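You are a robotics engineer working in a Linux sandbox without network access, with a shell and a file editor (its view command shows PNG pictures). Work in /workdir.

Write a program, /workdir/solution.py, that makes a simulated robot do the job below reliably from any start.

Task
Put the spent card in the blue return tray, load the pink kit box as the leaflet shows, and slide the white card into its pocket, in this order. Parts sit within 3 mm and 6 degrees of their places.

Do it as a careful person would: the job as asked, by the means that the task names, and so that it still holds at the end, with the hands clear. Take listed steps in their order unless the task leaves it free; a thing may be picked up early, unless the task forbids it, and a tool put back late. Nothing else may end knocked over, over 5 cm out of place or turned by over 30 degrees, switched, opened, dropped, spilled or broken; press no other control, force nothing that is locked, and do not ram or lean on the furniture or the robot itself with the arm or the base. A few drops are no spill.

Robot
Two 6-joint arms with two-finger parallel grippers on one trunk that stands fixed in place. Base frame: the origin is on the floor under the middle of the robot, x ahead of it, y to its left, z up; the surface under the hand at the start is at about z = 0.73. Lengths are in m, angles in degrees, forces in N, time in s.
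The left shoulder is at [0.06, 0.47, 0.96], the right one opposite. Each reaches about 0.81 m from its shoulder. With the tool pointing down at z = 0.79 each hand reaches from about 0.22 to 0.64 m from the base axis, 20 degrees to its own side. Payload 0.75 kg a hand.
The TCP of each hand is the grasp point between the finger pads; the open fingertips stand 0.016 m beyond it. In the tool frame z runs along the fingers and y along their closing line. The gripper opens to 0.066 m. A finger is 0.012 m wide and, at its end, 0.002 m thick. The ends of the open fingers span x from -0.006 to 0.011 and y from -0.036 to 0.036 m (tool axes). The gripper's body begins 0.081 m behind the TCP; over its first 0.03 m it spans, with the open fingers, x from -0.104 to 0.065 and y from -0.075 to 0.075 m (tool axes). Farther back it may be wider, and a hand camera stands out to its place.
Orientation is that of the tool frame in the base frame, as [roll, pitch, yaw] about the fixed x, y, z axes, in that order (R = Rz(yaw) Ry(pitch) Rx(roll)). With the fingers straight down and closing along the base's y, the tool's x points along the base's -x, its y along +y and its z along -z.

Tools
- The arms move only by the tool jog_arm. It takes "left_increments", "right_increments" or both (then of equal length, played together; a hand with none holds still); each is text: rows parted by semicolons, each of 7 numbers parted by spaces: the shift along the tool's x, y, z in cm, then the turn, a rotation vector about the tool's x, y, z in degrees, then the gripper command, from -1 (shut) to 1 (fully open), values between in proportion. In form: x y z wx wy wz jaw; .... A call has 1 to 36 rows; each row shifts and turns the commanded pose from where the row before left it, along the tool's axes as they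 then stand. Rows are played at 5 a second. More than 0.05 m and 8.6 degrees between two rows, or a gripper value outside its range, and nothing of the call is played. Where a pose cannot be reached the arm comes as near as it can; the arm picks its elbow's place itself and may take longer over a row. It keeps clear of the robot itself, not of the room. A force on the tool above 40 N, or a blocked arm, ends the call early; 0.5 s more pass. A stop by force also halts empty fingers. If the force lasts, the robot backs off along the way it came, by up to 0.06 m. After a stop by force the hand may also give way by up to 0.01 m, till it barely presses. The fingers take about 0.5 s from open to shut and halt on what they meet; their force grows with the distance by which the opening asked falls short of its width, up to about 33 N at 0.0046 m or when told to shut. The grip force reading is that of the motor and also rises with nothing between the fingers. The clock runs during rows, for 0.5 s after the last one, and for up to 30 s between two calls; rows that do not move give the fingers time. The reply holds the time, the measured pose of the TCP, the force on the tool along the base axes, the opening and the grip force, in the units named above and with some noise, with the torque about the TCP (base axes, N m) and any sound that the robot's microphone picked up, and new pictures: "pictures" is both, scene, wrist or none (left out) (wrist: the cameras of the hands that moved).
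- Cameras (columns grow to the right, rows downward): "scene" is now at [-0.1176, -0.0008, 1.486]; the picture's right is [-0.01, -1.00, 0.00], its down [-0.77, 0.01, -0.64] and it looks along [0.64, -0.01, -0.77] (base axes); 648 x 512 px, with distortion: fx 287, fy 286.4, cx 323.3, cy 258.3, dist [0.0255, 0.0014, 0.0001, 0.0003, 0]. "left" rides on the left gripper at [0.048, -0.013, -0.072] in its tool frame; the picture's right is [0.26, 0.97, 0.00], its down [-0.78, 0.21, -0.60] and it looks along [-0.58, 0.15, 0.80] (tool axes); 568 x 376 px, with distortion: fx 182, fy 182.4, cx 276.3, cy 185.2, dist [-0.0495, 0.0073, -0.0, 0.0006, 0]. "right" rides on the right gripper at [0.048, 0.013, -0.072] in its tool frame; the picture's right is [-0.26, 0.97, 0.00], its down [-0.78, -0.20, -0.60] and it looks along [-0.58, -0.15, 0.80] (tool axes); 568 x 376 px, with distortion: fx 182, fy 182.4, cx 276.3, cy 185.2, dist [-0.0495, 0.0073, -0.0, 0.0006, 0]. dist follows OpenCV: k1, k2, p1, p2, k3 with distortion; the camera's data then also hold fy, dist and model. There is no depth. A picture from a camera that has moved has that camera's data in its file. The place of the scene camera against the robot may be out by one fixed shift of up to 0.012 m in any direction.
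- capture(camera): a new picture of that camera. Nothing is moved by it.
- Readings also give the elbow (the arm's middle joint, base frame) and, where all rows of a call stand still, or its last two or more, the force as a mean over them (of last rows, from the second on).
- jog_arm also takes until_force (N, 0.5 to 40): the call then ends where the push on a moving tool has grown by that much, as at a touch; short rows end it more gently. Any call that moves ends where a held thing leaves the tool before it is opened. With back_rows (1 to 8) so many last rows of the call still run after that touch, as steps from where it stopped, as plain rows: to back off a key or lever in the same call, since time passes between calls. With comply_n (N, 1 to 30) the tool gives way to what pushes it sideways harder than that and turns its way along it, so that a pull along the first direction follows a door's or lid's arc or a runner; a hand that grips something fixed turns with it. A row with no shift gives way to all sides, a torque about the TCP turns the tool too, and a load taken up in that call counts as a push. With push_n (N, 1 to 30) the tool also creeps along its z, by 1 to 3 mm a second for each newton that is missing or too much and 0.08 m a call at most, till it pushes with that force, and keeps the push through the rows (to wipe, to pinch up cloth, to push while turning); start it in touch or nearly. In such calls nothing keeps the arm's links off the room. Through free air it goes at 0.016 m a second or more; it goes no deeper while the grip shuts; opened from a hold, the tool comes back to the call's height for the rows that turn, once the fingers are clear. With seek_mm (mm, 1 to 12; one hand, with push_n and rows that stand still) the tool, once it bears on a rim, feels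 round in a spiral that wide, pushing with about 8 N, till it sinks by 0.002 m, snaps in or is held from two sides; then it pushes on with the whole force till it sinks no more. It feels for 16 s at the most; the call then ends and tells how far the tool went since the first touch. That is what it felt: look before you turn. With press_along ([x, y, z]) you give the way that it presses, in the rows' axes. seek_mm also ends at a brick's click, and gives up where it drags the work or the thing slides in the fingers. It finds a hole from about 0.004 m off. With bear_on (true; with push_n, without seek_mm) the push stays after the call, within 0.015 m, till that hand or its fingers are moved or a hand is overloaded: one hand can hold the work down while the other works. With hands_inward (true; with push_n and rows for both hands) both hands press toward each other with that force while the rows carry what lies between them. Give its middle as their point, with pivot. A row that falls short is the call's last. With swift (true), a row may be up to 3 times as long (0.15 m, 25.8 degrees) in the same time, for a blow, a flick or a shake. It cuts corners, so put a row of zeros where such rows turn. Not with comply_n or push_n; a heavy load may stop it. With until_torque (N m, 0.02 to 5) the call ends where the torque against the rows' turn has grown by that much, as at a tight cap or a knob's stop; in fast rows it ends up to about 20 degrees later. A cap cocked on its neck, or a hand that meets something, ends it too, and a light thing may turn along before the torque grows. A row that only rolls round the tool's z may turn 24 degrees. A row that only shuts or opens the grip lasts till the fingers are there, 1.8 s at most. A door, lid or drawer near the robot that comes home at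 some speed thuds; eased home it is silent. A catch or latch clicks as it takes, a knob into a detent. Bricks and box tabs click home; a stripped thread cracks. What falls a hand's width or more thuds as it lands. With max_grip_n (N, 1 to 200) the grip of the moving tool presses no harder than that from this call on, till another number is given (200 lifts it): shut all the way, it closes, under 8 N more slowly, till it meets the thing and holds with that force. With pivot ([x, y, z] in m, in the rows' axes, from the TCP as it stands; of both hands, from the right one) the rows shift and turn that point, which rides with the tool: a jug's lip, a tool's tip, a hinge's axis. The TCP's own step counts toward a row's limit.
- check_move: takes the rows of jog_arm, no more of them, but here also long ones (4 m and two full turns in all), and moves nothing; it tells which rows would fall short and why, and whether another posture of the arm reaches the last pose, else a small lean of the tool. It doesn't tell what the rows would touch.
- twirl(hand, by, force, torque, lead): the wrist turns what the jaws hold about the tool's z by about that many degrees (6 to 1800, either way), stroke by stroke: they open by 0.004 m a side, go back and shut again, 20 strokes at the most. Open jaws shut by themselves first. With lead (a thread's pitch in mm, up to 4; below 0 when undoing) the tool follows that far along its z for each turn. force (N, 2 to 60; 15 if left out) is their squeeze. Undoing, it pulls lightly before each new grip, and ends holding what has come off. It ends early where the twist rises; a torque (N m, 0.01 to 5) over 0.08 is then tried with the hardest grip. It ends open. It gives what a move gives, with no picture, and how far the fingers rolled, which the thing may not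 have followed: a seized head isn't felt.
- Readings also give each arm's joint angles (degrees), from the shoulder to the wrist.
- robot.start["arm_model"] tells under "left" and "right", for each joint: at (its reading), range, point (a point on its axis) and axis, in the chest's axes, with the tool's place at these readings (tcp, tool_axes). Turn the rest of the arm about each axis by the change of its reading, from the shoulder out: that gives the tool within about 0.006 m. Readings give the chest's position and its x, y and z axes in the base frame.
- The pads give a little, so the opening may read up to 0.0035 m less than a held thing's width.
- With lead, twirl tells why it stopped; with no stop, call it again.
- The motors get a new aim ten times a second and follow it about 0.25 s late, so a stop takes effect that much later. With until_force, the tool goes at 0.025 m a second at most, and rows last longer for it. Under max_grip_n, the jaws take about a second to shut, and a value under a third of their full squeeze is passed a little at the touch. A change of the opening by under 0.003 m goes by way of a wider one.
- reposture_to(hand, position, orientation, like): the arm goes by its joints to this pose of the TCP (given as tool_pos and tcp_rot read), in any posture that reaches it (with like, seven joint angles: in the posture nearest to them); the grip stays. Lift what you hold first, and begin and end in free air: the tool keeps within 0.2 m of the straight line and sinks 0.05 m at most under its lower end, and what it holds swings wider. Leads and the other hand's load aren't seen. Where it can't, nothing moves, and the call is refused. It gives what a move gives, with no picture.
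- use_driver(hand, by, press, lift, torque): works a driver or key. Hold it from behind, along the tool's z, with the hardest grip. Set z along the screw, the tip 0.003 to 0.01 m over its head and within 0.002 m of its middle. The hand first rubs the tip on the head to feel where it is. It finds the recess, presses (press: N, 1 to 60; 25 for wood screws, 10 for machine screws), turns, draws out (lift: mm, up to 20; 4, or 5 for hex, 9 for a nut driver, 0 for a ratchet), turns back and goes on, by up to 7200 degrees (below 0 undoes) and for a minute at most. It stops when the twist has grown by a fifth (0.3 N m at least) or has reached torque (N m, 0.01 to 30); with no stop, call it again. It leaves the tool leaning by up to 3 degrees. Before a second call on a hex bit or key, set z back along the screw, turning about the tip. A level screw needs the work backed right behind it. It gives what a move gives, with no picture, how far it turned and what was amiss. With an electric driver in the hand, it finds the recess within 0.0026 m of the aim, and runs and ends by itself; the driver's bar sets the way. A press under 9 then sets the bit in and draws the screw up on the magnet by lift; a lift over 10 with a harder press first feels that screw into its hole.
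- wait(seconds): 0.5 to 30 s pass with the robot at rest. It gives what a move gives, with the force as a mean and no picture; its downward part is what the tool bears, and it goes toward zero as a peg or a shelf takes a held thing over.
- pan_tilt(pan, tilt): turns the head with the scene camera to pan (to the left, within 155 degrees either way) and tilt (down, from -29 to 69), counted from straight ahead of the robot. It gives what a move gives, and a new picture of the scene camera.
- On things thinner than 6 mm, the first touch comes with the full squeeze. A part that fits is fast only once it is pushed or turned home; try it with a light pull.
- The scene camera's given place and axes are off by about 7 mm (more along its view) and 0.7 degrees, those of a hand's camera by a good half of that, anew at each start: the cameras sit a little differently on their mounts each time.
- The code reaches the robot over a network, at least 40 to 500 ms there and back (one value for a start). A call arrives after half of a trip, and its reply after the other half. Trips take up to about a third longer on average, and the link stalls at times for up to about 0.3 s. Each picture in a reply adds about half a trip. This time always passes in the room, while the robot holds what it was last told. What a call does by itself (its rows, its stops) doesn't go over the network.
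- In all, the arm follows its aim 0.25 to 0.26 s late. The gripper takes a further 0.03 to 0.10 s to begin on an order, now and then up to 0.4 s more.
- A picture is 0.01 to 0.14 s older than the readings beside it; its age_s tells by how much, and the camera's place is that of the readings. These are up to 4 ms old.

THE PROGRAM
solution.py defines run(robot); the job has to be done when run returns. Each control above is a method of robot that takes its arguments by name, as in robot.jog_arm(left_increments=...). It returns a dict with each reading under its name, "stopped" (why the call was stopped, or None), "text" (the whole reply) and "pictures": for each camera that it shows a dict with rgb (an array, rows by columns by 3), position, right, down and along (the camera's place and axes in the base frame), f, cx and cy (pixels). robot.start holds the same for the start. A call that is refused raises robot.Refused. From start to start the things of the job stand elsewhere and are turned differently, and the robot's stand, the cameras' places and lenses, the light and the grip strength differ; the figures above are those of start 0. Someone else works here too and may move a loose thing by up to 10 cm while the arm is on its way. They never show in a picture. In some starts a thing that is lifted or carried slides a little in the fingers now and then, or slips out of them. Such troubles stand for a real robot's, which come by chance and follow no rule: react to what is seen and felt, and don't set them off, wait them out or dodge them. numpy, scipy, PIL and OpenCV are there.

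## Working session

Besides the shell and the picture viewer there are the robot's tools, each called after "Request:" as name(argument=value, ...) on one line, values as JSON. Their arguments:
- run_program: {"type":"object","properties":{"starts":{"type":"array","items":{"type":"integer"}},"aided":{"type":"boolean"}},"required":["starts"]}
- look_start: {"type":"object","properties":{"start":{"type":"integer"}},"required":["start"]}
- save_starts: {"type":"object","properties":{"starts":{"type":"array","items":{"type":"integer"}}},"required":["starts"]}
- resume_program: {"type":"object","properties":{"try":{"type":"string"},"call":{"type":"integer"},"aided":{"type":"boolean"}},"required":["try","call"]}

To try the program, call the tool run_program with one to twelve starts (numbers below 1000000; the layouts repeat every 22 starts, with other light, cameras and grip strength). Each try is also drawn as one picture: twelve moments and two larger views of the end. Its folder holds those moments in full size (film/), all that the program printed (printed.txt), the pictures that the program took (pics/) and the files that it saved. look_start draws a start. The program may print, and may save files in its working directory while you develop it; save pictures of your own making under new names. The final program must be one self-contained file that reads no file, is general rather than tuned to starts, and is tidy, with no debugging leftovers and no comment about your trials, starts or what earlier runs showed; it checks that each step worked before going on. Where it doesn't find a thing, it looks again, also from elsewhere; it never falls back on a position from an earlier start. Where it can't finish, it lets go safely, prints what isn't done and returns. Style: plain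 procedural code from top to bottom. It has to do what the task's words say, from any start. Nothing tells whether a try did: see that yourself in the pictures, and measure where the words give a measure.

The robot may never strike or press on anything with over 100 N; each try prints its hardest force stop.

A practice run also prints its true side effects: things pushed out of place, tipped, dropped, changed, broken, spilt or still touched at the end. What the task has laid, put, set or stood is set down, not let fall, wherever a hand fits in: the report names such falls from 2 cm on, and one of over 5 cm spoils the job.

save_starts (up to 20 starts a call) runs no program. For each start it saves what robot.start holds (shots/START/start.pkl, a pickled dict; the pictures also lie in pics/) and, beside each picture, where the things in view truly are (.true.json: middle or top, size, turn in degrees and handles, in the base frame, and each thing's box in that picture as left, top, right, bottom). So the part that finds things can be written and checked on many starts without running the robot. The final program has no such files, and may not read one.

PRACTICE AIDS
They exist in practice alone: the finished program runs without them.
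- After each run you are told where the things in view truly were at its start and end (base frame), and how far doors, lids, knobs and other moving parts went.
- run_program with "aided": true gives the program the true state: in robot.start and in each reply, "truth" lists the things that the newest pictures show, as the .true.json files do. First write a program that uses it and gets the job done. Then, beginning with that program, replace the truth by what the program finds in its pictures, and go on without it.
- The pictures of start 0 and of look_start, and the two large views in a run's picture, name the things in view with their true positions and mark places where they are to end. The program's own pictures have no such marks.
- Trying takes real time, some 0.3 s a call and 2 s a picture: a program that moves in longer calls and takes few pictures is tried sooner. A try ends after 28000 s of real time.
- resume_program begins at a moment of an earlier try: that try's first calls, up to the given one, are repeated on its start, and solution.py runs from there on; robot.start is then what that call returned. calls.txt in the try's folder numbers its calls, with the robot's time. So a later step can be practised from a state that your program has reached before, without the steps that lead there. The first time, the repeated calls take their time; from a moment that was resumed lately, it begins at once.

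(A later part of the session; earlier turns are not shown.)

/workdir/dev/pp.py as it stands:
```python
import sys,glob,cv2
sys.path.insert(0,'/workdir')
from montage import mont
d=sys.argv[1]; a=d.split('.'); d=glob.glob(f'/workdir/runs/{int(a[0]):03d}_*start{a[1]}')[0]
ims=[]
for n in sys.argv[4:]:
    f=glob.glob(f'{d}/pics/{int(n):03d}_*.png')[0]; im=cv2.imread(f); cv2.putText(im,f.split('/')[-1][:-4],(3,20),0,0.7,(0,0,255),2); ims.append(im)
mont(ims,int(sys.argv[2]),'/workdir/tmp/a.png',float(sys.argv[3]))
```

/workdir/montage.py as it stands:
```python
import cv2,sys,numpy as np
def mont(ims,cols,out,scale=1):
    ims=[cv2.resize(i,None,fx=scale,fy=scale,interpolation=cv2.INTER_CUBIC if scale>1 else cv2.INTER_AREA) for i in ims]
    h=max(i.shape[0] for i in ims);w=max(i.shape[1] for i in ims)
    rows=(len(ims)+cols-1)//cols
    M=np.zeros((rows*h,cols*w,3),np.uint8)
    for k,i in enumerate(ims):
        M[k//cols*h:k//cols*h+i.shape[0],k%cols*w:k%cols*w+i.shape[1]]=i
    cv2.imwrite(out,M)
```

```bash
cd /workdir; cat src/60_steps.py
```

```text
# ---------------------------------------------------------------- taking and putting

NUDGES = [(0, 0), (0, 0), (0, 0.0013), (0, -0.0013), (0.0013, 0), (-0.0013, 0)]
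CARD_LEAN, CARD_FOOT = 30, 0.038
MOST_OFF = 0.0017
OPEN_FOAM, OPEN_TABLE = np.array([-0.02, 0]), np.array([-0.12, -0.36])


def feet_of(thing):
    """The points by which a thing's place is judged: the middle of a part's foot, the lower corners of a plate."""
    return np.zeros((1, 3)) if thing["kind"] in NESTS else np.array([[0.5, 0, 0], [-0.5, 0, 0]]) * size_of(thing)


def between_pads(thing):
    """Whether the fingers could hold the thing as it is thought to sit."""
    x, y, z = apply(inverse(thing["pose"]), PAD) - size_of(thing) * (0, 0, 0.5)
    beside = np.hypot(x, y) if thing["kind"] in NESTS else abs(x) - size_of(thing)[0] / 2
    return max(beside, abs(z) - size_of(thing)[2] / 2) < 0.01


def check_hold(hand, helpers=()):
    """Measure how the thing sits in the fingers. A hand's own camera sees a plate edge on, so the head's helps.

    A part that does not show clearly, but keeps the fingers apart, is taken to sit as before.
    """
    thing = arms[hand]["held"]
    cameras = [hand, *helpers] + ["scene"] * (thing["kind"] not in NESTS)
    views, before = [look(camera) for camera in cameras], thing["pose"]
    for guess, slide in ((before, 1), (before, 3), (thing["as_taken"], 2)):
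        spread = spread_of((3.5 * slide, 0.7, 3.5 * slide), (1, 3 * slide, 1.5), inverse(guess) @ shift(*PAD))
        thing["pose"] = guess
        if locate(thing, views, spread) and between_pads(thing):
            return views
    thing["pose"] = before
    #DBG dbg('  UNSEEN', thing["kind"])
    if thing["kind"] not in NESTS or arms[hand]["width"] < 0.003:
        raise Trouble(f"the {thing['kind']} does not show in the {hand} hand")
    return views


def open_and_withdraw(hand, grasp):
    grip(hand, grasp["opening"])
    glide(hand, within_reach(hand, drawn_back(tool_of(hand), grasp["back"])))


def close_in(thing, grasp, tool):
    """Bring the open fingers round a thing, aiming anew after each look. Gives False if it is far from where it was."""
    hand, planned, views = grasp["hand"], pose_of(thing), []
    grip(hand, grasp["opening"], rest=0)
    travel(hand, drawn_back(tool, grasp["back"]))
    for back, mm in [(grasp["back"] - 0.012, 6), (0, 2)] + [(0, 2)] * (thing["at"] == "hand"):
        if thing["at"] == "hand":
            check_hold(thing["hand"], [hand])
        else:
            views.append(look(hand))
            if not locate_at_rest(thing, views, mm):
                lose(thing)
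                raise Trouble(f"the {thing['kind']} is not where it was")
        moved = untwist(inverse(planned) @ pose_of(thing))
        if back and (np.linalg.norm(moved[:3]) > 0.012 or np.linalg.norm(moved[3:]) > 7 * DEG):
            return False
        goal = drawn_back(pose_of(thing) @ inverse(planned) @ tool, back)
        glide(hand, goal)
    if settle(hand, goal, PAD[None], 0.0015) > 0.006:
        open_and_withdraw(hand, grasp)
        raise Trouble(f"the {hand} hand does not get round the {thing['kind']}")
    return True


def take(thing, grasp, tool):
    """Grip a thing where it rests, or out of the other hand."""
    hand, giver = grasp["hand"], thing["hand"] if thing["at"] == "hand" else None
    if not giver:
        go_home(OTHER[hand])
    if not close_in(thing, grasp, tool):
        return
    grip(hand, 0)
    least = -1 if "card" in thing["kind"] else max(grasp["width"] - 0.0045, 0.4 * grasp["width"])
    gripped = least < arms[hand]["width"] < grasp["width"] + (0.008 if thing["kind"] == "stopper" else 0.003)
    if gripped and giver:
        check_hold(giver, [hand])
        x, _, z = apply(inverse(pose_of(thing)) @ tool_of(hand), PAD) - size_of(thing) * (0, 0, 0.5)
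        gripped = (np.abs([x, z]) < size_of(thing)[[0, 2]] / 2 - 0.003).all()
    if not gripped:
        open_and_withdraw(hand, grasp)
        raise Trouble(f"the {hand} hand missed the {thing['kind']}")
    held, given = inverse(tool_of(hand)) @ pose_of(thing), dict(thing)
    pinched = apply(max(SPINS[::SYMMETRY[thing["kind"]]] @ inverse(grasp["pose"]), key=lambda way: np.trace(held @ way)), PAD)
    if thing["kind"] not in NESTS:
        held = held @ turn("x", np.arctan(held[1, 2] / held[1, 1]) / DEG)
    held = shift(0, -apply(held, pinched)[1], 0) @ held
    thing.update(grasp, at="hand", pose=held, as_taken=held)
    arms[hand]["held"] = thing
    if giver:
        arms[giver]["held"] = None
        open_and_withdraw(giver, given)
        go_home(giver)
    else:
        thing["origin"] = place_of(given)
        rise(hand, thing["origin"]["lift"])
    views = check_hold(hand)
    askew = thing["kind"] in NESTS and np.linalg.norm((apply(inverse(thing["pose"]), PAD) - pinched)[:2]) > 0.0065
    if askew or (in_stand(given) and not locate_stand(views[:1], 4)):
        put(hand, thing["origin"], thing["origin"]["pose"] @ inverse(thing["pose"]))
        raise Trouble(f"the {thing['kind']} slid to the edge of the fingers" if askew else "the stand came along")


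def way_in(kind, place):
    """The stages of the last stretch.

    Each is a shift from where the thing is let go, how closely that is to be held and, where the thing may catch on
    the way, how far above the mark it then stays at least.
    """
    if place["at"] == "rest":
        return [((0, 0, 0.01 if kind in NESTS else 0.03), 0.002, None), ((0, 0, -0.002), None, None)]
    if kind in NESTS:
        stages, last = [(0, FOAM - NEST_FLOOR[kind] + 0.007, 0.0012, None)], ((0, 0, -0.001), None, 0.004)
    elif kind == "divider":
        stages = [(0, 0.122, 0.002, None), (0, 0.11, 0.001, None), (0, 0.085, None, 0.004), (0, 0.04, 0.0012, None),
                  (0, 0.018, None, 0.004)]
        last = (0, 0, 0.001), None, 0.004
    else:
        stages = [(-0.006, 0.058, 0.002, None), (-0.006, 0.05, 0.001, None), (0.0015, 0.042, 0.0012, 0.005),
                  (0.002, 0.028, None, 0.009), (0.002, 0.018, None, 0.009)]
        last = (0.001, 0, 0), None, 0.009
    return [((x, 0, z - place["short"]), *rest) for x, z, *rest in stages if z > place["short"] + 0.004] + [last]


def aim(thing, pose):
    """The tool's pose that has the held thing in this pose, and the points to steer by."""
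    return pose @ inverse(thing["pose"]), apply(thing["pose"], feet_of(thing))


def eased(thing, pose, tool):
    """The pose, leaning a little as the part has come to lean in the fingers, so that the tool can stay as planned."""
    swing = np.cross(pose[:3, 2], (tool @ thing["pose"])[:3, 2]) * (thing["kind"] in NESTS)
    return pose @ twist(np.r_[0, 0, 0, unit(swing) @ pose[:3, :3] * min(np.linalg.norm(swing), 2.5 * DEG)])


def call_helper(hand, kind, point):
    """Have the other hand's camera watch a point. Gives the cameras that now help."""
    reach, lean = (0.17, 15) if kind in NESTS else (0.26, 45)
    return [OTHER[hand]] * len(look_at(OTHER[hand], point, reach, 0, lean))


def lower(hand, tool, end, stages, helpers):
    """Bring the held thing down stage by stage, measuring at each. Where it catches, go back up and aim anew, with help.

    A plate that catches with one corner is next tried a little toward the other.
    """
    thing, k, snags, along = arms[hand]["held"], 0, 0, 0

    def target(offset):
        return aim(thing, shift(*offset) @ eased(thing, end, tool) @ shift(along, 0, 0) @ shift(*NUDGES[snags], 0))

    def back_out():
        rise(hand, end[2, 3] + stages[0][0][2] + 0.014 - apply(pose_of(thing), feet_of(thing))[:, 2].min())

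    check_hold(hand, helpers)
    while k < len(stages):
        offset, tolerance, caught = stages[k]
        goal, feet = target(offset)
        if angle_between(goal, tool) > (16 if caught else 10) or np.linalg.norm(to_wrist(hand, goal)) > REACH + 0.012:
            back_out()
            raise Trouble(f"the {thing['kind']} has turned in the fingers")
        descend(hand, goal, feet)
        #DBG dbg('  stage', k, miss_of(hand, goal, feet).ravel() * 1e3, _LOG[-1].get(hand + '_contact_force'), 'el %.0f' % (arms[hand]['q'][2] / DEG), 'lag', arms[hand]['lag'][:, 1:3].T.ravel() / DEG)
        check_hold(hand, helpers)
        goal, feet = target(offset)
        above = miss_of(hand, goal, feet)[:, 2]
        skew = (above[-1] - above[0]) * (np.ptp(above) > 0.006)
        if caught and (skew or above.max() > caught):
            #DBG dbg('  SNAG', miss_of(hand, goal, feet).ravel() * 1e3)
            snags, k = snags + 1, max(j for j in range(k) if not stages[j][2])
            along = np.clip(along + 0.0012 * np.sign(skew), -0.0024, 0.0024)
            if snags == len(NUDGES):
                back_out()
                raise Trouble(f"the {thing['kind']} does not go in")
            if not helpers:
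                back_out()
                helpers += call_helper(hand, thing["kind"], apply(end, (0, 0, 0.025)))
                check_hold(hand, helpers)
                k = 0
            continue
        if tolerance and angle_between(goal, tool) < 10:
            settle(hand, goal, feet, tolerance)
        k += 1


def measure_seat(thing, seat, views):
    """Measure a thing that has been let go at its seat. Gives how far it is off, as a share of what is allowed."""
    fits = [(match_any_spin(views, thing["kind"], seat, spread_of(mm, degrees), screens(thing)), doubt) for mm, degrees, doubt in (
        ((1, 1, 3), (1.5, 1.5, 0.5), 0), ((1.5, 1.5, 3), (7, 7, 2), 0.02), ((6, 6, 8), (9, 9, 3), 0.1))]
    found = max(fits, key=lambda f: f[0]["clear"] - f[1])[0]
    #DBG dbg('  seat', thing["kind"], len(views), [(fmt(inverse(seat) @ f["pose"]), '%.2f' % f["clear"]) for f, _ in fits])
    if found["clear"] < CLEAR:
        return np.inf
    thing["pose"], miss = found["pose"], inverse(seat) @ found["pose"]
    feet = apply(miss, feet_of(thing)) - feet_of(thing)
    return max(feet[:, 2].max() / (0.003 if thing["kind"] in NESTS else 0.004), np.abs(feet[:, :2]).max() / 0.006,
               lean_of(miss) / 6, abs(yaw_of(miss)) / 4.5 * (thing["kind"] == "stopper"))


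def slide(hand, way):
    """Move a pinched divider this far along its slot."""
    tool = tool_of(hand)
    settle(hand, shift(way, 0, 0) @ tool, apply(inverse(tool), apply(tool, PAD[None]) - [0, 0, 0.015]), 0.0005)


def near_end_off(view, y):
    """How far the near end of the divider in this slot is from its place, or None if it does not show clear of the rim."""
    def outline(eye, reach=None):
        edges = block_edges(SIZES["divider"], eye, BLUE)
        return edges[(edges[:, 0] < 0) & (edges[:, 2] > FOAM - SLOT_FLOOR + 0.004)]

    seat = shift(SLOT_MIDDLE, y, SLOT_FLOOR)
    pose = fit([view], outline, seat, spread_of((4, 0.5, 0.5), (1.5, 0.2, 0.2)), (9, 5, 3, 2, 2))["pose"]
    edges = find_edges(view, pose, outline(apply(inverse(pose), view["pose"][:3, 3])), 1)[0]
    shows = (np.abs(edges[:, 5]) > 0.9).sum() >= 5 and view["pose"][0, 3] > -RIM_INNER[0] - 0.002
    return pose[0, 3] - SLOT_MIDDLE if shows else None


def off_middle(y, views):
    """How far the divider in this slot stands from its middle. That it is far off must show in two views."""
    offs = [off for view in views if (off := near_end_off(view, y)) is not None]
    for hand, x in itertools.product(sorted(HANDS, key=lambda hand: -SIDE[hand] * y), (-0.085, -0.055)):
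        if len(offs) > 1 or (offs and abs(offs[0]) < 0.7 * MOST_OFF):
            break
        go_home(OTHER[hand])
        swing = -90 * SIDE[hand] - heading_to(hand, (x, y))
        offs += [off for view in look_at(hand, (x, y, 0.14), 0.19, swing, 25) if (off := near_end_off(view, y)) is not None]
    #DBG dbg('  OFF', ','.join('%.1f' % (o * 1e3) for o in offs)); tell("divider"); tell("kit box")
    return np.mean(offs) if offs and np.ptp(offs) < MOST_OFF else min(offs, key=abs, default=0)


def centre_divider(thing, seat, views):
    """A divider has play along its slot; so pinch it and slide it till it stands in the middle."""
    off = off_middle(seat[1, 3], views)
    for _ in range(3):
        if abs(off) < MOST_OFF:
            break
        thing["pose"], blocks = shift(off, 0, 0) @ seat, obstacles(None, [thing])
        ways = [(*best_tool(grasp, dict(thing, lift=0), blocks, False), grasp) for grasp in grasps_of("divider", False)]
        _, tool, grasp = max(ways, key=lambda way: way[0] - way[2]["cost"] / 3)
        if tool is None:
            break
        hand = grasp["hand"]
        #DBG dbg('  PINCH', hand, fmt(tool), _)
        go_home(OTHER[hand])
        grip(hand, grasp["opening"], rest=0)
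        travel(hand, drawn_back(tool, grasp["back"]))
        look(hand)
        glide(hand, tool)
        settle(hand, tool, PAD[None], 0.0015)
        grip(hand, 0)
        attempt(slide, hand, -off)
        open_and_withdraw(hand, grasp)
        off = off_middle(seat[1, 3], [])
    if abs(off) > 0.003:
        raise Trouble("the divider does not come to the middle of its slot")


def check_seat(hand, thing, goal, helpers):
    """See that a thing sits in its place; in doubt, look from both sides."""
    kind = thing["kind"]
    seat = goal["pose"] @ turn("z", round(yaw_of(inverse(goal["pose"]) @ thing["pose"]) / SYMMETRY[kind]) * SYMMETRY[kind])
    views = [look(camera) for camera in [hand, *helpers]]
    off = measure_seat(thing, seat, views)
    if off > 0.7:
        for each, lean in ((hand, 30), (OTHER[hand], 15)):
            views += look_at(each, apply(seat, size_of(thing) * (0, 0, 0.5)), 0.15 if kind in NESTS else 0.24, 0, lean)
        off = measure_seat(thing, seat, views)
    if off == np.inf:
        lose(thing)
    if off > 1:
        raise Trouble(f"the {kind} is not seated")
    if kind == "divider":
        centre_divider(thing, seat, views[1:2])
    thing["at"], goal["thing"] = "goal", thing


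def hover(hand, place, tool):
    """Carry the held thing over the place, with some room for it to slide in the fingers if the arm reaches that high.

    For a part, the arm is not stretched more than it has to be at the place itself.
    """
    reach = REACH - 0.001
    if arms[hand]["held"]["kind"] in NESTS:
        reach = np.clip(np.linalg.norm(to_wrist(hand, tool)), 0.585, reach)
    poses = [within_reach(hand, shift(0, 0, place["lift"] + room) @ tool, reach) for room in (0.014, 0.007, 0)]
    travel(hand, next((pose for pose in poses if joints_for(hand, pose) is not None), poses[-1]))


def put(hand, place, tool, goal=None):
    """Set the held thing down at a place on its way to the goal, let go, and see how it sits."""
    thing, helpers = arms[hand]["held"], []
    kind, end = thing["kind"], tool @ thing["pose"]
    hover(hand, place, tool)
    if kind not in NESTS and place["at"] == "goal":
        helpers = call_helper(hand, kind, (*end[:2, 3], 0.19))
    lower(hand, tool, end, way_in(kind, place), helpers)
    if kind == "divider" and place["at"] == "goal":
        slide(hand, goal["pose"][0, 3] - pose_of(thing)[0, 3])
    arms[hand]["held"] = None
    thing.update(at="rest", pose=end)
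    open_and_withdraw(hand, thing)
    if place["at"] == "goal":
        check_seat(hand, thing, goal, helpers)


def set_aside(hand):
    """Put down what a hand still holds: where it came from, on a free spot, or else gently on what is below it."""
    thing = arms[hand]["held"]
    for place in [thing["origin"]] + spots_for(thing["kind"], False):
        tool = best_tool(thing, place, obstacles(None, [thing]), True)[1]
        if place["at"] == "rest" and tool is not None and thing["kind"] != "spent card" and attempt(put, hand, place, tool):
            return
    if arms[hand]["held"] is thing:
        blocks, drop = obstacles(hand), 0
        while clearance(hand, joints_for(hand, shift(0, 0, -drop) @ tool_of(hand)), OPEN / 2, blocks, load_of(hand)) > 0.004:
            drop += 0.004
        attempt(glide, hand, shift(0, 0, -drop) @ tool_of(hand), 0.004)
        thing.update(pose=pose_of(thing), at="rest")
        arms[hand]["held"] = None
        open_and_withdraw(hand, thing)


def best_shove(thing):
    """How shut fingertips best get behind a part and draw it toward the open: the hand and three tool poses, or None."""
    middle, blocks, best = middle_of(thing), obstacles(None, [thing]), (NO_GOOD / 2, None)
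    top = max(apply(thing["pose"], (0, 0, z))[2] + radius * np.sin(lean_of(thing["pose"]) * DEG) for radius, _, z in PIECES[thing["kind"]])
    x, y = (OPEN_FOAM if at_box(thing) else OPEN_TABLE) - middle[:2]
    for hand, aside, tilt, roll in itertools.product(HANDS, range(-75, 76, 25), range(-30, 61, 15), (-90, -45, 0, 45, 90)):
        tips = pointing(heading_to(hand, middle) + aside, tilt) @ turn("z", roll) @ shift(-PAD[0], 0, -FINGER[0, 2])
        for swerve, depth, behind in itertools.product((0, -40, 40, -75, 75), (0.012, 0.007, 0.004, 0.002), (0.002, 0.006, 0.011, 0.017, 0.024, 0.033)):
            way = turn("z", np.arctan2(y, x) / DEG + swerve)[:3, 0]
            start = shift(*(middle - behind * way)[:2], top - depth) @ tips
            merit = 1000 * depth - (swerve / 25) ** 2 - 30 * behind
            if merit < best[0] or within_part(thing["kind"], apply(inverse(thing["pose"]) @ start, FINGER)).any():
                continue
            poses = np.array([drawn_back(start, 0.045), start, shift(*(behind + 0.025) * way) @ start])
            q, reached = postures(hand, poses)
            merit += comfort(q).min()
            if reached.all() and merit > best[0] and all(clearance(hand, posture, 0, blocks, None, 2, 0.005) > 0.004 for posture in q):
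                best = merit, (hand, *poses)
    return best[1]


def shove(thing, hand, above, start, end):
    """Draw a part out of a corner where no hand gets round it. It is then looked for anew."""
    go_home(OTHER[hand])
    grip(hand, 0, rest=0)
    travel(hand, above)
    look(hand)
    glide(hand, blend(above, start, 0.7))
    descend(hand, shift(0, 0, -0.002) @ start, FINGER[1:2])
    lose(thing)
    glide(hand, shift(0, 0, -0.002) @ end, 0.004)
    glide(hand, drawn_back(end, 0.045))
    grip(hand, OPEN)


def tray_place():
    """Where the spent card is set on its edge: along the tray's far side, leaning toward the robot."""
    tray = the("tray")["pose"]
    outward = turn("z", heading_to("right", tray[:3, 3]))[:3, 0]
    tray = tray @ turn("z", 0 if tray[:3, 1] @ outward > 0 else 180)
    return dict(pose=tray @ shift(0, CARD_FOOT, 0.003) @ turn("x", CARD_LEAN), lift=0.07, tray=tray)


def lay_card(hand, place, tool, goal):
    """Set the card's lower edge on the tray's floor and let the card sink down on one finger."""
    card, tray = arms[hand]["held"], the("tray")
    hover(hand, place, tool)
    if not locate(tray, [look(hand)], resting_spread(tray, 6)):
        lose(tray)
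        raise Trouble("the tray is not where it was")
    place.update(tray_place())
    ends = [place["pose"] @ turn("x", place["lean"]) @ turn("z", spin) for spin in (0, 180)]
    end = max(ends, key=lambda pose: pose[:3, 0] @ pose_of(card)[:3, 0])
    for height in (0.05, 0.008):
        check_hold(hand)
        tool, feet = aim(card, end)
        glide(hand, shift(0, 0, height) @ tool, 0.005)
        settle(hand, shift(0, 0, height) @ tool, feet, 0.0015 + height / 20)
    descend(hand, tool, feet)
    card.update(pose=place["tray"] @ shift(0, CARD_FOOT, 0.004) @ turn("x", 90), at="goal")
    arms[hand]["held"] = None
    grip(hand, 0.03)
    tool = inverse(place["tray"]) @ tool
    tips = apply(tool, [(PAD[0], y, 0.015) for y in (0.015, -0.015)])
    about_tip = turn("x", -place["lean"]) @ shift(*tips[tips[:, 2].argmin()] * (0, -1, -1)) @ tool
    for y, z in ((-0.021, 0.029), (-0.034, 0.039)):
        glide(hand, place["tray"] @ shift(0, y, z) @ about_tip, 0.003)
        #DBG look(hand)
    rise(hand, 0.06)
    views = look_at(hand, place["tray"][:3, 3], 0.2)
    inside = apply(place["tray"], skin((-0.095, -0.025, 0.005), (0.095, 0.025, 0.005)))
    #DBG dbg('  yellow', share_of(views, "yellow", inside))
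    if share_of(views, "yellow", inside) < 0.35:
        lose(card)
        raise Trouble("the spent card does not lie in the tray")
    goal["thing"] = card
```

```bash
cd /workdir; cat src/30_motion.py
```

```text
# ---------------------------------------------------------------- things and clearance

# A thing's own frame is at the middle of its foot. Plates are long in x and thin in y.
SIZES = {"pin": (0.03, 0.03, 0.05), "stopper": (0.031, 0.027, 0.034), "bump stop": (0.04, 0.04, 0.046),
         "divider": (0.262, 0.003, 0.096), "spent card": (0.21, 0.001, 0.074), "white card": (0.21, 0.001, 0.074),
         "tray": (0.235, 0.11, 0.045), "stand": (0.17, 0.15, 0.03)}
COUNTS = {"pin": 3, "stopper": 3, "bump stop": 2, "divider": 2, "spent card": 1, "white card": 1}
# The parts are stacks of round pieces: radius, foot, top. A stopper's first piece is a hexagon.
PIECES = {"pin": [(0.015, 0, 0.007), (0.01, 0.007, 0.05)], "stopper": [(0.0135, 0, 0.012), (0.0118, 0.012, 0.034)],
          "bump stop": [(0.02, 0, 0.03), (0.004, 0.03, 0.046)]}


def size_of(thing):
    return np.array(SIZES[thing["kind"]])


def pose_of(thing):
    return tool_of(thing["hand"]) @ thing["pose"] if thing["at"] == "hand" else thing["pose"]


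def middle_of(thing):
    return apply(pose_of(thing), size_of(thing) * (0, 0, 0.5))


def at_box(thing):
    return (np.abs(middle_of(thing)[:2]) < np.array(OUTER) + 0.01).all()


def count_of(kind):
    return sum(thing["kind"] == kind for thing in things)


def the(kind):
    return next(thing for thing in things if thing["kind"] == kind)


def add(kind, pose):
    things.append(dict(kind=kind, pose=pose, at="rest"))
    return things[-1]


def lose(thing):
    """Strike a thing that is no longer where it was, and note where to begin the search for it."""
    world["lost at"] = middle_of(thing)
    things[:] = [t for t in things if t is not thing]
    for arm in arms.values():
        if arm["held"] is thing:
            arm["held"] = None


def corners(size):
    return np.array(list(itertools.product((-0.5, 0.5), (-0.5, 0.5), (0, 1)))) * size


def skin(low, high, step=0.012):
    """Points all over the faces of a block."""
    grid = np.array(list(itertools.product(*[np.linspace(a, b, int(np.ceil((b - a) / step)) + 1) for a, b in zip(low, high)])))
    return grid[(np.isclose(grid, low) | np.isclose(grid, high)).any(1)]


def block(low, high, pose=SAME):
    low, high = np.array(low, float), np.array(high, float)
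    return inverse(pose @ shift(*(low + high) / 2)), (high - low) / 2


BODY_BLOCKS = [((-0.02, -0.074, -0.1), (0.02, 0.074, -0.08)), ((-0.03, -0.035, -0.1), (0.032, 0.035, -0.085)),
               ((-0.04, -0.02, -0.135), (0.015, 0.02, -0.1)), ((-0.11, -0.022, -0.137), (-0.04, 0.022, -0.096))]
BODY = np.vstack([skin(*b) for b in BODY_BLOCKS])
WRIST = skin((-0.025, -0.033, -0.035), (0.07, 0.033, 0.035), 0.02)
FORE = np.vstack([skin((-0.11, -0.033, -0.035), (0, 0.033, 0.03), 0.025), skin((-0.3, -0.02, -0.02), (-0.11, 0.02, 0.02), 0.04)])
UPPER = skin((-0.04, -0.05, 0), (0.09, 0.05, 0.34), 1)
LENS = skin((-0.009, -0.009, -0.018), (0.009, 0.009, 0), 0.009)
FINGER = np.array([(x, y, z) for z in np.r_[0.016:-0.076:-0.0065] for x in
                   np.linspace(np.interp(-z, (-0.016, 0.055, 0.076), (-0.002, -0.027, -0.02)),
                               np.interp(-z, (-0.016, 0.035, 0.05, 0.062, 0.076), (0.009, 0.018, 0.03, 0.023, 0.02)), 3)
                   for y in (np.interp(-z, (-0.016, 0.06), (0, 0.006)), np.interp(-z, (-0.016, 0.035), (0.002, 0.0235)))])


def stacked(blocks):
    return np.array([b[0] for b in blocks]), np.array([b[1] for b in blocks])


def box_walls():
    return [block(*b, half) for half in (np.eye(4), turn("z", 180)) for b in (
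        ((INNER[0], -OUTER[1], 0), (OUTER[0], OUTER[1], RIM)), ((-OUTER[0], RIM_INNER[1], 0), (OUTER[0], OUTER[1], RIM)),
        ((-OUTER[0], INNER[1], 0), (OUTER[0], OUTER[1], RIM - 0.012)))]


def fixtures():
    """The table with what may stand on it unseen, the box on its track, the leaflet and the robot's own plate."""
    return box_walls() + [
        block((-1, -2, -1), (1, 2, world["unseen"])), block((-0.195, -0.215, 0), (0.2, 0.215, 0.042)),
        block((-0.17, -0.205, 0), (0.17, 0.205, 0.07)), block((-0.14, -0.19, 0), (0.14, 0.19, FOAM)),
        block((-0.16, -0.114, 0.133), (-0.148, 0.114, 0.182)), block((0.19, -0.23, 0), (0.5, 0.23, 0.6)),
        block((-1, -1, 0), (0.182, 1, 0.872), world["base"])]


def blocks_of(thing, pose):
    x, y, z = size_of(thing) * (0.5, 0.5, 1)
    if thing["kind"] == "tray":
        return [block(*b, pose @ half) for half in (np.eye(4), turn("z", 180))
                for b in (((x - 0.006, -y, 0), (x, y, z)), ((-x, y - 0.006, 0), (x, y, z)))]
    if thing["kind"] in NESTS:
        return [block((-0.9 * r, -0.9 * r, low), (0.9 * r, 0.9 * r, high), pose) for r, low, high in PIECES[thing["kind"]]]
    return [block((-x, -y, 0), (x, y, z), pose)]


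def arm_blocks(hand):
    tool, frames = true_chain(hand, arms[hand]["q"])
    return [block(*b, tool) for b in BODY_BLOCKS] + [
        block((-0.03, -0.057, -0.08), (0.065, 0.057, 0.016), tool), block(WRIST.min(0), WRIST.max(0), frames[4]),
        block(FORE.min(0), FORE.max(0), frames[3])]


def obstacles(hand, but=()):
    """All that an arm and what it holds must keep clear of; with no hand named, all but the arms."""
    blocks = fixtures() + (arm_blocks(OTHER[hand]) if hand else [])
    for thing in things:
        if not (hand and thing is arms[hand]["held"]) and not any(thing is t for t in but):
            blocks += blocks_of(thing, pose_of(thing))
    return stacked(blocks)


def distance(points, blocks, most=0.06):
    """The least distance between points and blocks, up to a limit; below zero where they overlap."""
    frames, halves = blocks
    points = np.ascontiguousarray(points.T)
    low, high = points.min(1), points.max(1)
    away = np.abs(frames[:, :3, :3] @ (low + high) / 2 + frames[:, :3, 3]) - halves
    near = (away - np.abs(frames[:, :3, :3]) @ (high - low) / 2).max(1) < most
    if not near.any():
        return most
    gap = np.abs(frames[near, :3, :3] @ points + frames[near, :3, 3:]) - halves[near, :, None]
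    deepest = gap.max(1).min()
    return deepest if deepest < 0 else min(np.sqrt(np.square(np.maximum(gap, 0)).sum(1).min()), most)


def clearance(hand, q, width, blocks, load=None, nimble=1, least=0.06):
    """How near the arm comes to the blocks at these joint readings, if nearer than least.

    load are points that ride with the tool; the fingers' distance counts nimble times.
    """
    if q is None:
        return -1.0
    tool, frames = true_chain(hand, q)
    finger = FINGER + [0, width / 2, 0]
    groups = [apply(tool, np.vstack([finger, finger * [1, -1, 1]])),
              apply(tool, np.vstack([BODY, apply(mount_of(hand), LENS)])),
              np.vstack([apply(frames[4], WRIST), apply(frames[3], FORE)])]
    for points, factor in zip(groups + ([] if load is None else [apply(tool, load)]), (nimble, 1, 1, 1)):
        least = min(least, distance(points, blocks, least / factor) * factor)
        if least < 0:
            break
    return least


def load_of(hand):
    held = arms[hand]["held"]
    if held is None:
        return None
    x, y, z = size_of(held) * (0.5, 0.5, 1)
    return apply(held["pose"], skin((-x, -y, 0), (x, y, z)))


# ---------------------------------------------------------------- moving

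MOST_LAG = np.array([0.4, 1.2, 1.0, 0.7, 0.6, 0.7]) * DEG


def lag_of(hand, q):
    """How far friction and weight keep each joint off its command, after a turn forward and after a turn back."""
    held = arms[hand]["held"]
    reach = UPPER_ARM[0] * np.cos(q[1]) + UPPER_ARM[2] * np.sin(q[1]) + FOREARM * np.sin(q[1] + q[2])
    load = 0.25 * (held is not None and "card" not in held["kind"])
    usual = [[-0.1, 2.8 * reach - 0.85 + load, -0.2, -0.1, 0.1, -0.1], [0.1, 5.6 * reach + load, 0.45, 0.1, 0.45, 0.1]]
    return np.array(usual) * DEG + arms[hand]["lag"]


def heed(reply):
    """Keep a move's readings, and strike what has slipped out of a hand."""
    note(reply)
    for hand in HANDS:
        if f"({hand} hand): the held thing left" in (reply["stopped"] or "") and arms[hand]["held"] is not None:
            lose(arms[hand]["held"])
    return reply


def reset_command(hand):
    """Rows count from the commanded pose, which no reading tells; so command the pose in which the arm rests as it is."""
    arm, robot = arms[hand], world["robot"]
    arm["command"] = pose = chain(hand, arm["q"] - lag_of(hand, arm["q"]).mean(0))[0]
    angles = [np.arctan2(pose[2, 1], pose[2, 2]) / DEG, np.arcsin(-pose[2, 0]) / DEG, yaw_of(pose)]
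    try:
        reply = heed(robot.reposture_to(hand=hand, position=pose[:3, 3].tolist(), orientation=np.array(angles).tolist(), like=arm["joints"]))
        arm["unsure"] = bool(reply["stopped"])
    except robot.Refused:
        arm["unsure"] = True
    #DBG dbg('  reset', hand, arm["unsure"])
    if arm["unsure"]:
        arm["command"] = chain(hand, arm["q"])[0]


def play(hand, commands, rest=0):
    """Send the arm through these joint commands."""
    arm, rows = arms[hand], []
    pose = arm["command"]
    for q in commands:
        goal = chain(hand, q)[0]
        step = untwist(inverse(pose) @ goal)
        count = int(max(np.linalg.norm(step[:3]) / 0.045, np.linalg.norm(step[3:]) / (8 * DEG))) + 1
        for k in range(count):
            after = blend(pose, goal, 1 / (count - k))
            rows.append(untwist(inverse(pose) @ after) * np.repeat([100, 1 / DEG], 3))
            pose = after
    rows += [np.zeros(6)] * rest
    for k in range(0, len(rows), 36):
        text = "; ".join(" ".join(f"{v:.5f}" for v in (*row, arm["jaw"])) for row in rows[k:k + 36])
        reply = heed(world["robot"].jog_arm(**{hand + "_increments": text}))
        arm["unsure"] |= "out of reach" in reply["text"]
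        if reply["stopped"]:
            for each in arms.values():
                each["unsure"] = True
            raise Trouble(f"the {hand} arm {reply['stopped']}")
    arm["command"] = pose


def straying(hand, q, off):
    """How far the joints have strayed together, judged by how far the elbow is off.

    The straighter the arm, the more they can do so while the tool stays where it is.
    """
    axes = joint_twists(chain(hand, q)[1], np.zeros(3))[3:]
    together = np.r_[0, -0.5, 1, np.linalg.lstsq(axes[:, 3:], -0.5 * axes[:, 2], rcond=0.1)[0]]
    return together * off / (1 + 7 * np.sin(q[2] / 2 - 5.6 * DEG) ** 2)


def follow(hand, path, rest=0):
    """Go through these joint readings. Each joint trails its command, so that leads by as much; what is left over is learned."""
    arm = arms[hand]
    if arm["unsure"]:
        reset_command(hand)
    command, last, commands, way = solve_joints(hand, arm["command"]), arm["q"], [], np.zeros(6)
    command = last if np.isnan(command).any() else command
    astray = straying(hand, last, last[2] - command[2] - lag_of(hand, last)[:, 2].mean())
    command = command + astray
    for q in path:
        moving = np.abs(q - last) > 0.07 * DEG
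        way = np.where(moving, np.sign(q - last), way)
        command = np.where(moving, q - np.where(way > 0, *lag_of(hand, q)), command)
        command[2] = max(command[2], JOINT_LOW[2] + DEG)
        last = np.where(moving, q, last)
        commands.append(command if way[2] else command - astray)
    play(hand, commands, rest)
    shares = np.where([way > 0, way < 0], [0.6, 0.8, 0.7, 0.6, 0.6, 0.6], [0.45, 0.1, 0.35, 0.45, 0.45, 0.45])
    miss = arm["q"] - last - straying(hand, last, arm["q"][2] - last[2])
    arm["lag"] = np.clip(arm["lag"] + shares * miss * (way != 0), -MOST_LAG, MOST_LAG)


def straight(hand, start, goal, step):
    """The joint readings along a straight line of the tool, or None if it leaves the arm's range."""
    move = untwist(inverse(start) @ goal)
    count = int(max(np.linalg.norm(move[:3]) / step, np.linalg.norm(move[3:]) / (step * 200 * DEG))) + 1
    path = [joints_for(hand, within_reach(hand, blend(start, goal, (k + 1) / count), REACH + 0.002)) for k in range(count)]
    return None if any(q is None for q in path) else path


def glide(hand, goal, step=0.008, rest=1):
    """Move the tool along a straight line, by so much a row."""
    path = straight(hand, tool_of(hand), goal, step)
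    if path is None:
        raise Trouble(f"the {hand} arm does not reach")
    follow(hand, path, rest)


def steer(hand, goal, points):
    """Take these points of the tool a short way to where the goal has them.

    Waist and elbow move in jerks, so they keep still and the wrist makes up for them, if that tilts the tool but little.
    """
    start, free = arms[hand]["q"], [1, 3, 4, 5]
    q, weights = start.copy(), np.r_[np.tile([1, 1, 0.4], len(points)), [0.01] * 3]
    for _ in range(3):
        tool, frames = true_chain(hand, q)
        now = apply(tool, points)
        slope = np.vstack([joint_twists(frames, point)[:3] for point in now] + [joint_twists(frames, now[0])[3:]])
        miss = np.r_[(apply(goal, points) - now).ravel(), untwist(goal @ inverse(tool))[3:]]
        q[free] += np.linalg.lstsq(slope[:, free] * weights[:, None], miss * weights, rcond=None)[0]
    far = np.linalg.norm(apply(goal, points) - apply(tool_of(hand), points), axis=1).max() > 0.03
    tilted = np.linalg.norm(miss[-3:]) > (3.5 if len(points) == 1 else 1.5) * DEG
    #DBG dbg('    steer', 'far' * int(far), 'tilt %.1f' % (np.linalg.norm(miss[-3:]) / DEG), 'el %.0f' % (q[2] / DEG))
    if far or tilted or np.abs(miss * weights).max() > 0.0008 or (q < JOINT_LOW).any() or (q > JOINT_HIGH).any():
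        glide(hand, goal, 0.005)
    else:
        follow(hand, sweep(start, q, 0.005), rest=1)


def miss_of(hand, goal, points):
    return apply(tool_of(hand), points) - apply(goal, points)


def settle(hand, goal, points, tolerance):
    """Correct the pose till these points of the tool are within the tolerance of where they should be; height matters less.

    Gives how far off they are left. Being held up by something is not learned as friction.
    """
    lag = arms[hand]["lag"]
    for tries in range(4):
        #DBG dbg('    settle', miss_of(hand, goal, points).ravel() * 1e3)
        miss = np.linalg.norm(miss_of(hand, goal, points) * [1, 1, 0.3], axis=1).max()
        if miss < tolerance * (1 + 0.25 * tries) or tries == 3:
            break
        steer(hand, goal, points)
    miss = np.abs(miss_of(hand, goal, points)).max()
    if miss > 0.003:
        arms[hand]["lag"] = lag
    return miss


def descend(hand, goal, points):
    """Lower the tool slowly toward a pose where it may meet something."""
    lag = arms[hand]["lag"]
    for _ in range(2):
        steer(hand, goal, points)
        if miss_of(hand, goal, points)[:, 2].max() < 0.002:
            return
    arms[hand]["lag"] = lag


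def rise(hand, height):
    """Lift the tool straight up."""
    goal = shift(0, 0, height) @ tool_of(hand)
    for _ in range(3):
        if goal[2, 3] - tool_of(hand)[2, 3] > 0.008:
            glide(hand, goal)


def span(a, b):
    """Roughly how far the hand's parts move between two postures."""
    return np.linalg.norm((b - a) * (0.65, 0.65, 0.5, 0.2, 0.22, 0.16), axis=-1)


def sweep(a, b, step=0.04):
    count = int(span(a, b) / step) + 1
    return [a + (b - a) * (k + 1) / count for k in range(count)]


def ways_out(hand, pose):
    """Postures a little way back and up from a pose."""
    found = []
    for back, up in itertools.product((0, 0.03, 0.07), (0, 0.015, 0.04, 0.08, 0.13, 0.2)):
        q = joints_for(hand, within_reach(hand, shift(0, 0, up) @ pose @ shift(0, 0, -back), REACH - 0.002))
        if q is not None and q[4] > 14 * DEG and back + up:
            found.append(q)
    return found


def route(hand, end, blocks, margin, growth):
    """The shortest way to a posture through a roadmap. Out of a narrow place at either end, the gap grows to the margin."""
    arm = arms[hand]
    load, width = load_of(hand), max(arm["width"], (arm["jaw"] + 1) / 2 * OPEN)
    ends, stride = np.array([arm["q"], end]), 0.045 if load is None else 0.022
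    room = np.array([clearance(hand, q, width, blocks, load) for q in ends])

    def spare(q):
        gap = clearance(hand, q, width, blocks, load)
        return gap if gap >= min(margin, *(room * 0.7 - 0.001 - 0.3 * np.maximum(-room, 0) + growth * span(ends, q))) else None

    def walk(a, b):
        if any(spare(a + (b - a) * share) is None for share in (0.5, 0.25, 0.75)):
            return None
        share, path, length = 0, [a], span(a, b) + 1e-9
        while share < 1:
            gap = spare(path[-1])
            if gap is None:
                return None
            share = min(share + np.clip(min(gap, 0.015 + span(ends, path[-1]).min() / 2), 0.01, stride) / length, 1)
            path.append(a + (b - a) * share)
        return path[1:]

    shares = DICE.random((70, 1)) + DICE.normal(size=(70, 6)) * 0.25
    aloft = ends[0] + np.clip(shares, 0, 1) * (ends[1] - ends[0]) + DICE.normal(size=(70, 6)) * 10 * DEG
    aloft[:, 1] -= DICE.random(70) * 55 * DEG
    aloft[:, 2] += DICE.random(70) * 35 * DEG
    nodes = ways_out(hand, tool_of(hand)) + ways_out(hand, true_chain(hand, end)[0]) + list(np.clip(aloft, JOINT_LOW + 10 * DEG, JOINT_HIGH - 5 * DEG))
    nodes = np.array(list(ends) + [q for q in nodes if spare(q) is not None])
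    # A load is best carried low and over the table.
    x, _, z = np.array([true_chain(hand, q)[0][:3, 3] for q in nodes]).T
    risk = (load is not None) * (np.clip((-0.19 - x) / 0.04, 0, 2) + 5 * np.maximum(z - 0.25, 0))
    cost, legs = span(nodes[:, None], nodes) * (1 + risk + risk[:, None]) + 0.01, {}
    for _ in range(600):
        after = dijkstra(cost, indices=1, return_predecessors=True)[1]
        if after[0] < 0:
            break
        a, path = 0, []
        while a != 1:
            b = after[a]
            if (a, b) not in legs:
                legs[a, b] = walk(nodes[a], nodes[b])
            if legs[a, b] is None:
                cost[a, b] = cost[b, a] = np.inf
                break
            a, path = b, path + legs[a, b]
        else:
            return path
    return None


def travel(hand, goal, but=()):
    """Go to a pose by a way that keeps well clear of everything."""
    end = joints_for(hand, goal)
    if end is None:
        raise Trouble(f"the {hand} arm does not reach")
    arms[hand]["lag"] = arms[hand]["lag"] * 0.7
    for margin, growth in ((0.028, 0.1), (0.018, 0.1), (0.018, 0.03), (0.01, 0.015), (0.005, 0)):
        path = route(hand, end, obstacles(hand, but), margin, growth)
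        if path is not None:
            return follow(hand, path, rest=2)
    raise Trouble(f"the {hand} arm finds no clear way")


def grip(hand, width, rest=4):
    """Open or shut the fingers to this width."""
    arms[hand]["jaw"] = float(np.clip(2 * width / OPEN - 1, -1, 1))
    play(hand, [], rest)


def home_pose(hand):
    return world["base"] @ shift(0.33, 0.5 * SIDE[hand], 1.08) @ pointing(0, 0)


def go_home(hand):
    if np.linalg.norm(tool_of(hand)[:3, 3] - home_pose(hand)[:3, 3]) > 0.03:
        travel(hand, home_pose(hand))


def get_ready():
    """Clear the head's view, find the box, and calibrate both arms on it."""
    for hand in HANDS:
        follow(hand, sweep(arms[hand]["q"], joints_for(hand, home_pose(hand))), rest=1)
    find_box()
    for hand in HANDS:
        s, seen, fingers = SIDE[hand], 0, 0
        for x, y, z, swing, tilt, roll in ((-0.1, 0.08, 0.29, 0, 0, 0), (-0.12, 0.12, 0.28, 0, -12, 50),
                                           (-0.16, 0.02, 0.28, -35, 22, -25), (-0.05, 0.08, 0.27, 35, 25, 20),
                                           (-0.02, 0.03, 0.26, 0, 40, 0), (-0.1, 0.16, 0.27, 10, 5, -45)):
            pose = shift(x, s * y, z) @ pointing(heading_to(hand, (x, s * y)) + s * swing, tilt) @ turn("z", s * roll)
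            travel(hand, within_reach(hand, pose, 0.59))
            view = hand_view(hand)
            if fingers < 2:
                fingers += sight_fingers(hand, view)
                view["pose"] = tool_of(hand) @ mount_of(hand)
            seen += sight_box(hand, view, rough=seen < 3)
        if seen < 4 or not fingers:
            raise Trouble(f"the {hand} camera does not make out the box")
        arms[hand]["settled"] = True
        calibrate(hand)
        go_home(hand)
```

```bash
cd /workdir; cat runs/035_start184/printed.txt; echo; cat runs/035_start186/printed.txt; ls runs/035_start184/pics | tail -30 | tr '\n' ' '; python3 dev/pp.py 35.184 2 1 554 555 557 558
```

```text
Setback: the white card does not show in the left hand.
Setback: the white card does not show in the left hand.
Setback: the stand is nowhere to be seen.
Giving up: the white card is not where a hand can take it.
Not in place: white card.

Setback: the left arm stopped in row 20 (left hand): the held thing left the tool; the commanded pose is now the measured one.
Setback: the pin is not where it was.
Setback: the pin is not where it was.
Setback: the right hand missed the pin.
Setback: the right hand missed the pin.
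Setback: the pin is not where it was.
Setback: the right arm stopped in row 19 (right hand): the held thing left the tool; the commanded pose is now the measured one.
Setback: the pin is not where it was.
Setback: the left arm stopped in row 16 (left hand): the arm was blocked (hand on something outside); the commanded pose is now the measured one.
Setback: the left arm stopped in row 9 (left hand): the arm was blocked; the commanded pose is now the measured one.
Setback: the pin lay where no hand gets round it.
Setback: the left arm stopped in row 9 (left hand): the force on the tool passed its limit at 40 N (the readings are from after the stop); the commanded pose is now the measured one.
Setback: the left arm stopped in row 6 (left hand): the force on the tool passed its limit at 40 N (the readings are from after the stop); the commanded pose is now the measured one.
Setback: the left arm stopped in row 26 (left hand): the force on the tool passed its limit at 40 N (the readings are from after the stop); the commanded pose is now the measured one.
Setback: the left arm stopped in row 27 (left hand): the force on the tool passed its limit at 40 N (the readings are from after the stop); the commanded pose is now the measured one.
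Giving up: the pin does not get to its place.
Not in place: pin, stopper, stopper, stopper, bump stop, bump stop, divider, divider, white card.
547_left.json 547_left.png 549_left.json 549_left.png 554_left.json 554_left.png 555_scene.json 555_scene.png 557_left.json 557_left.png 558_scene.json 558_scene.png 560_scene.json 560_scene.png 562_left.json 562_left.png 564_left.json 564_left.png 566_scene.json 566_scene.png 568_left.json 568_left.png 570_left.json 570_left.png 572_scene.json 572_scene.png 574_left.json 574_left.png 576_left.json 576_left.png 
```

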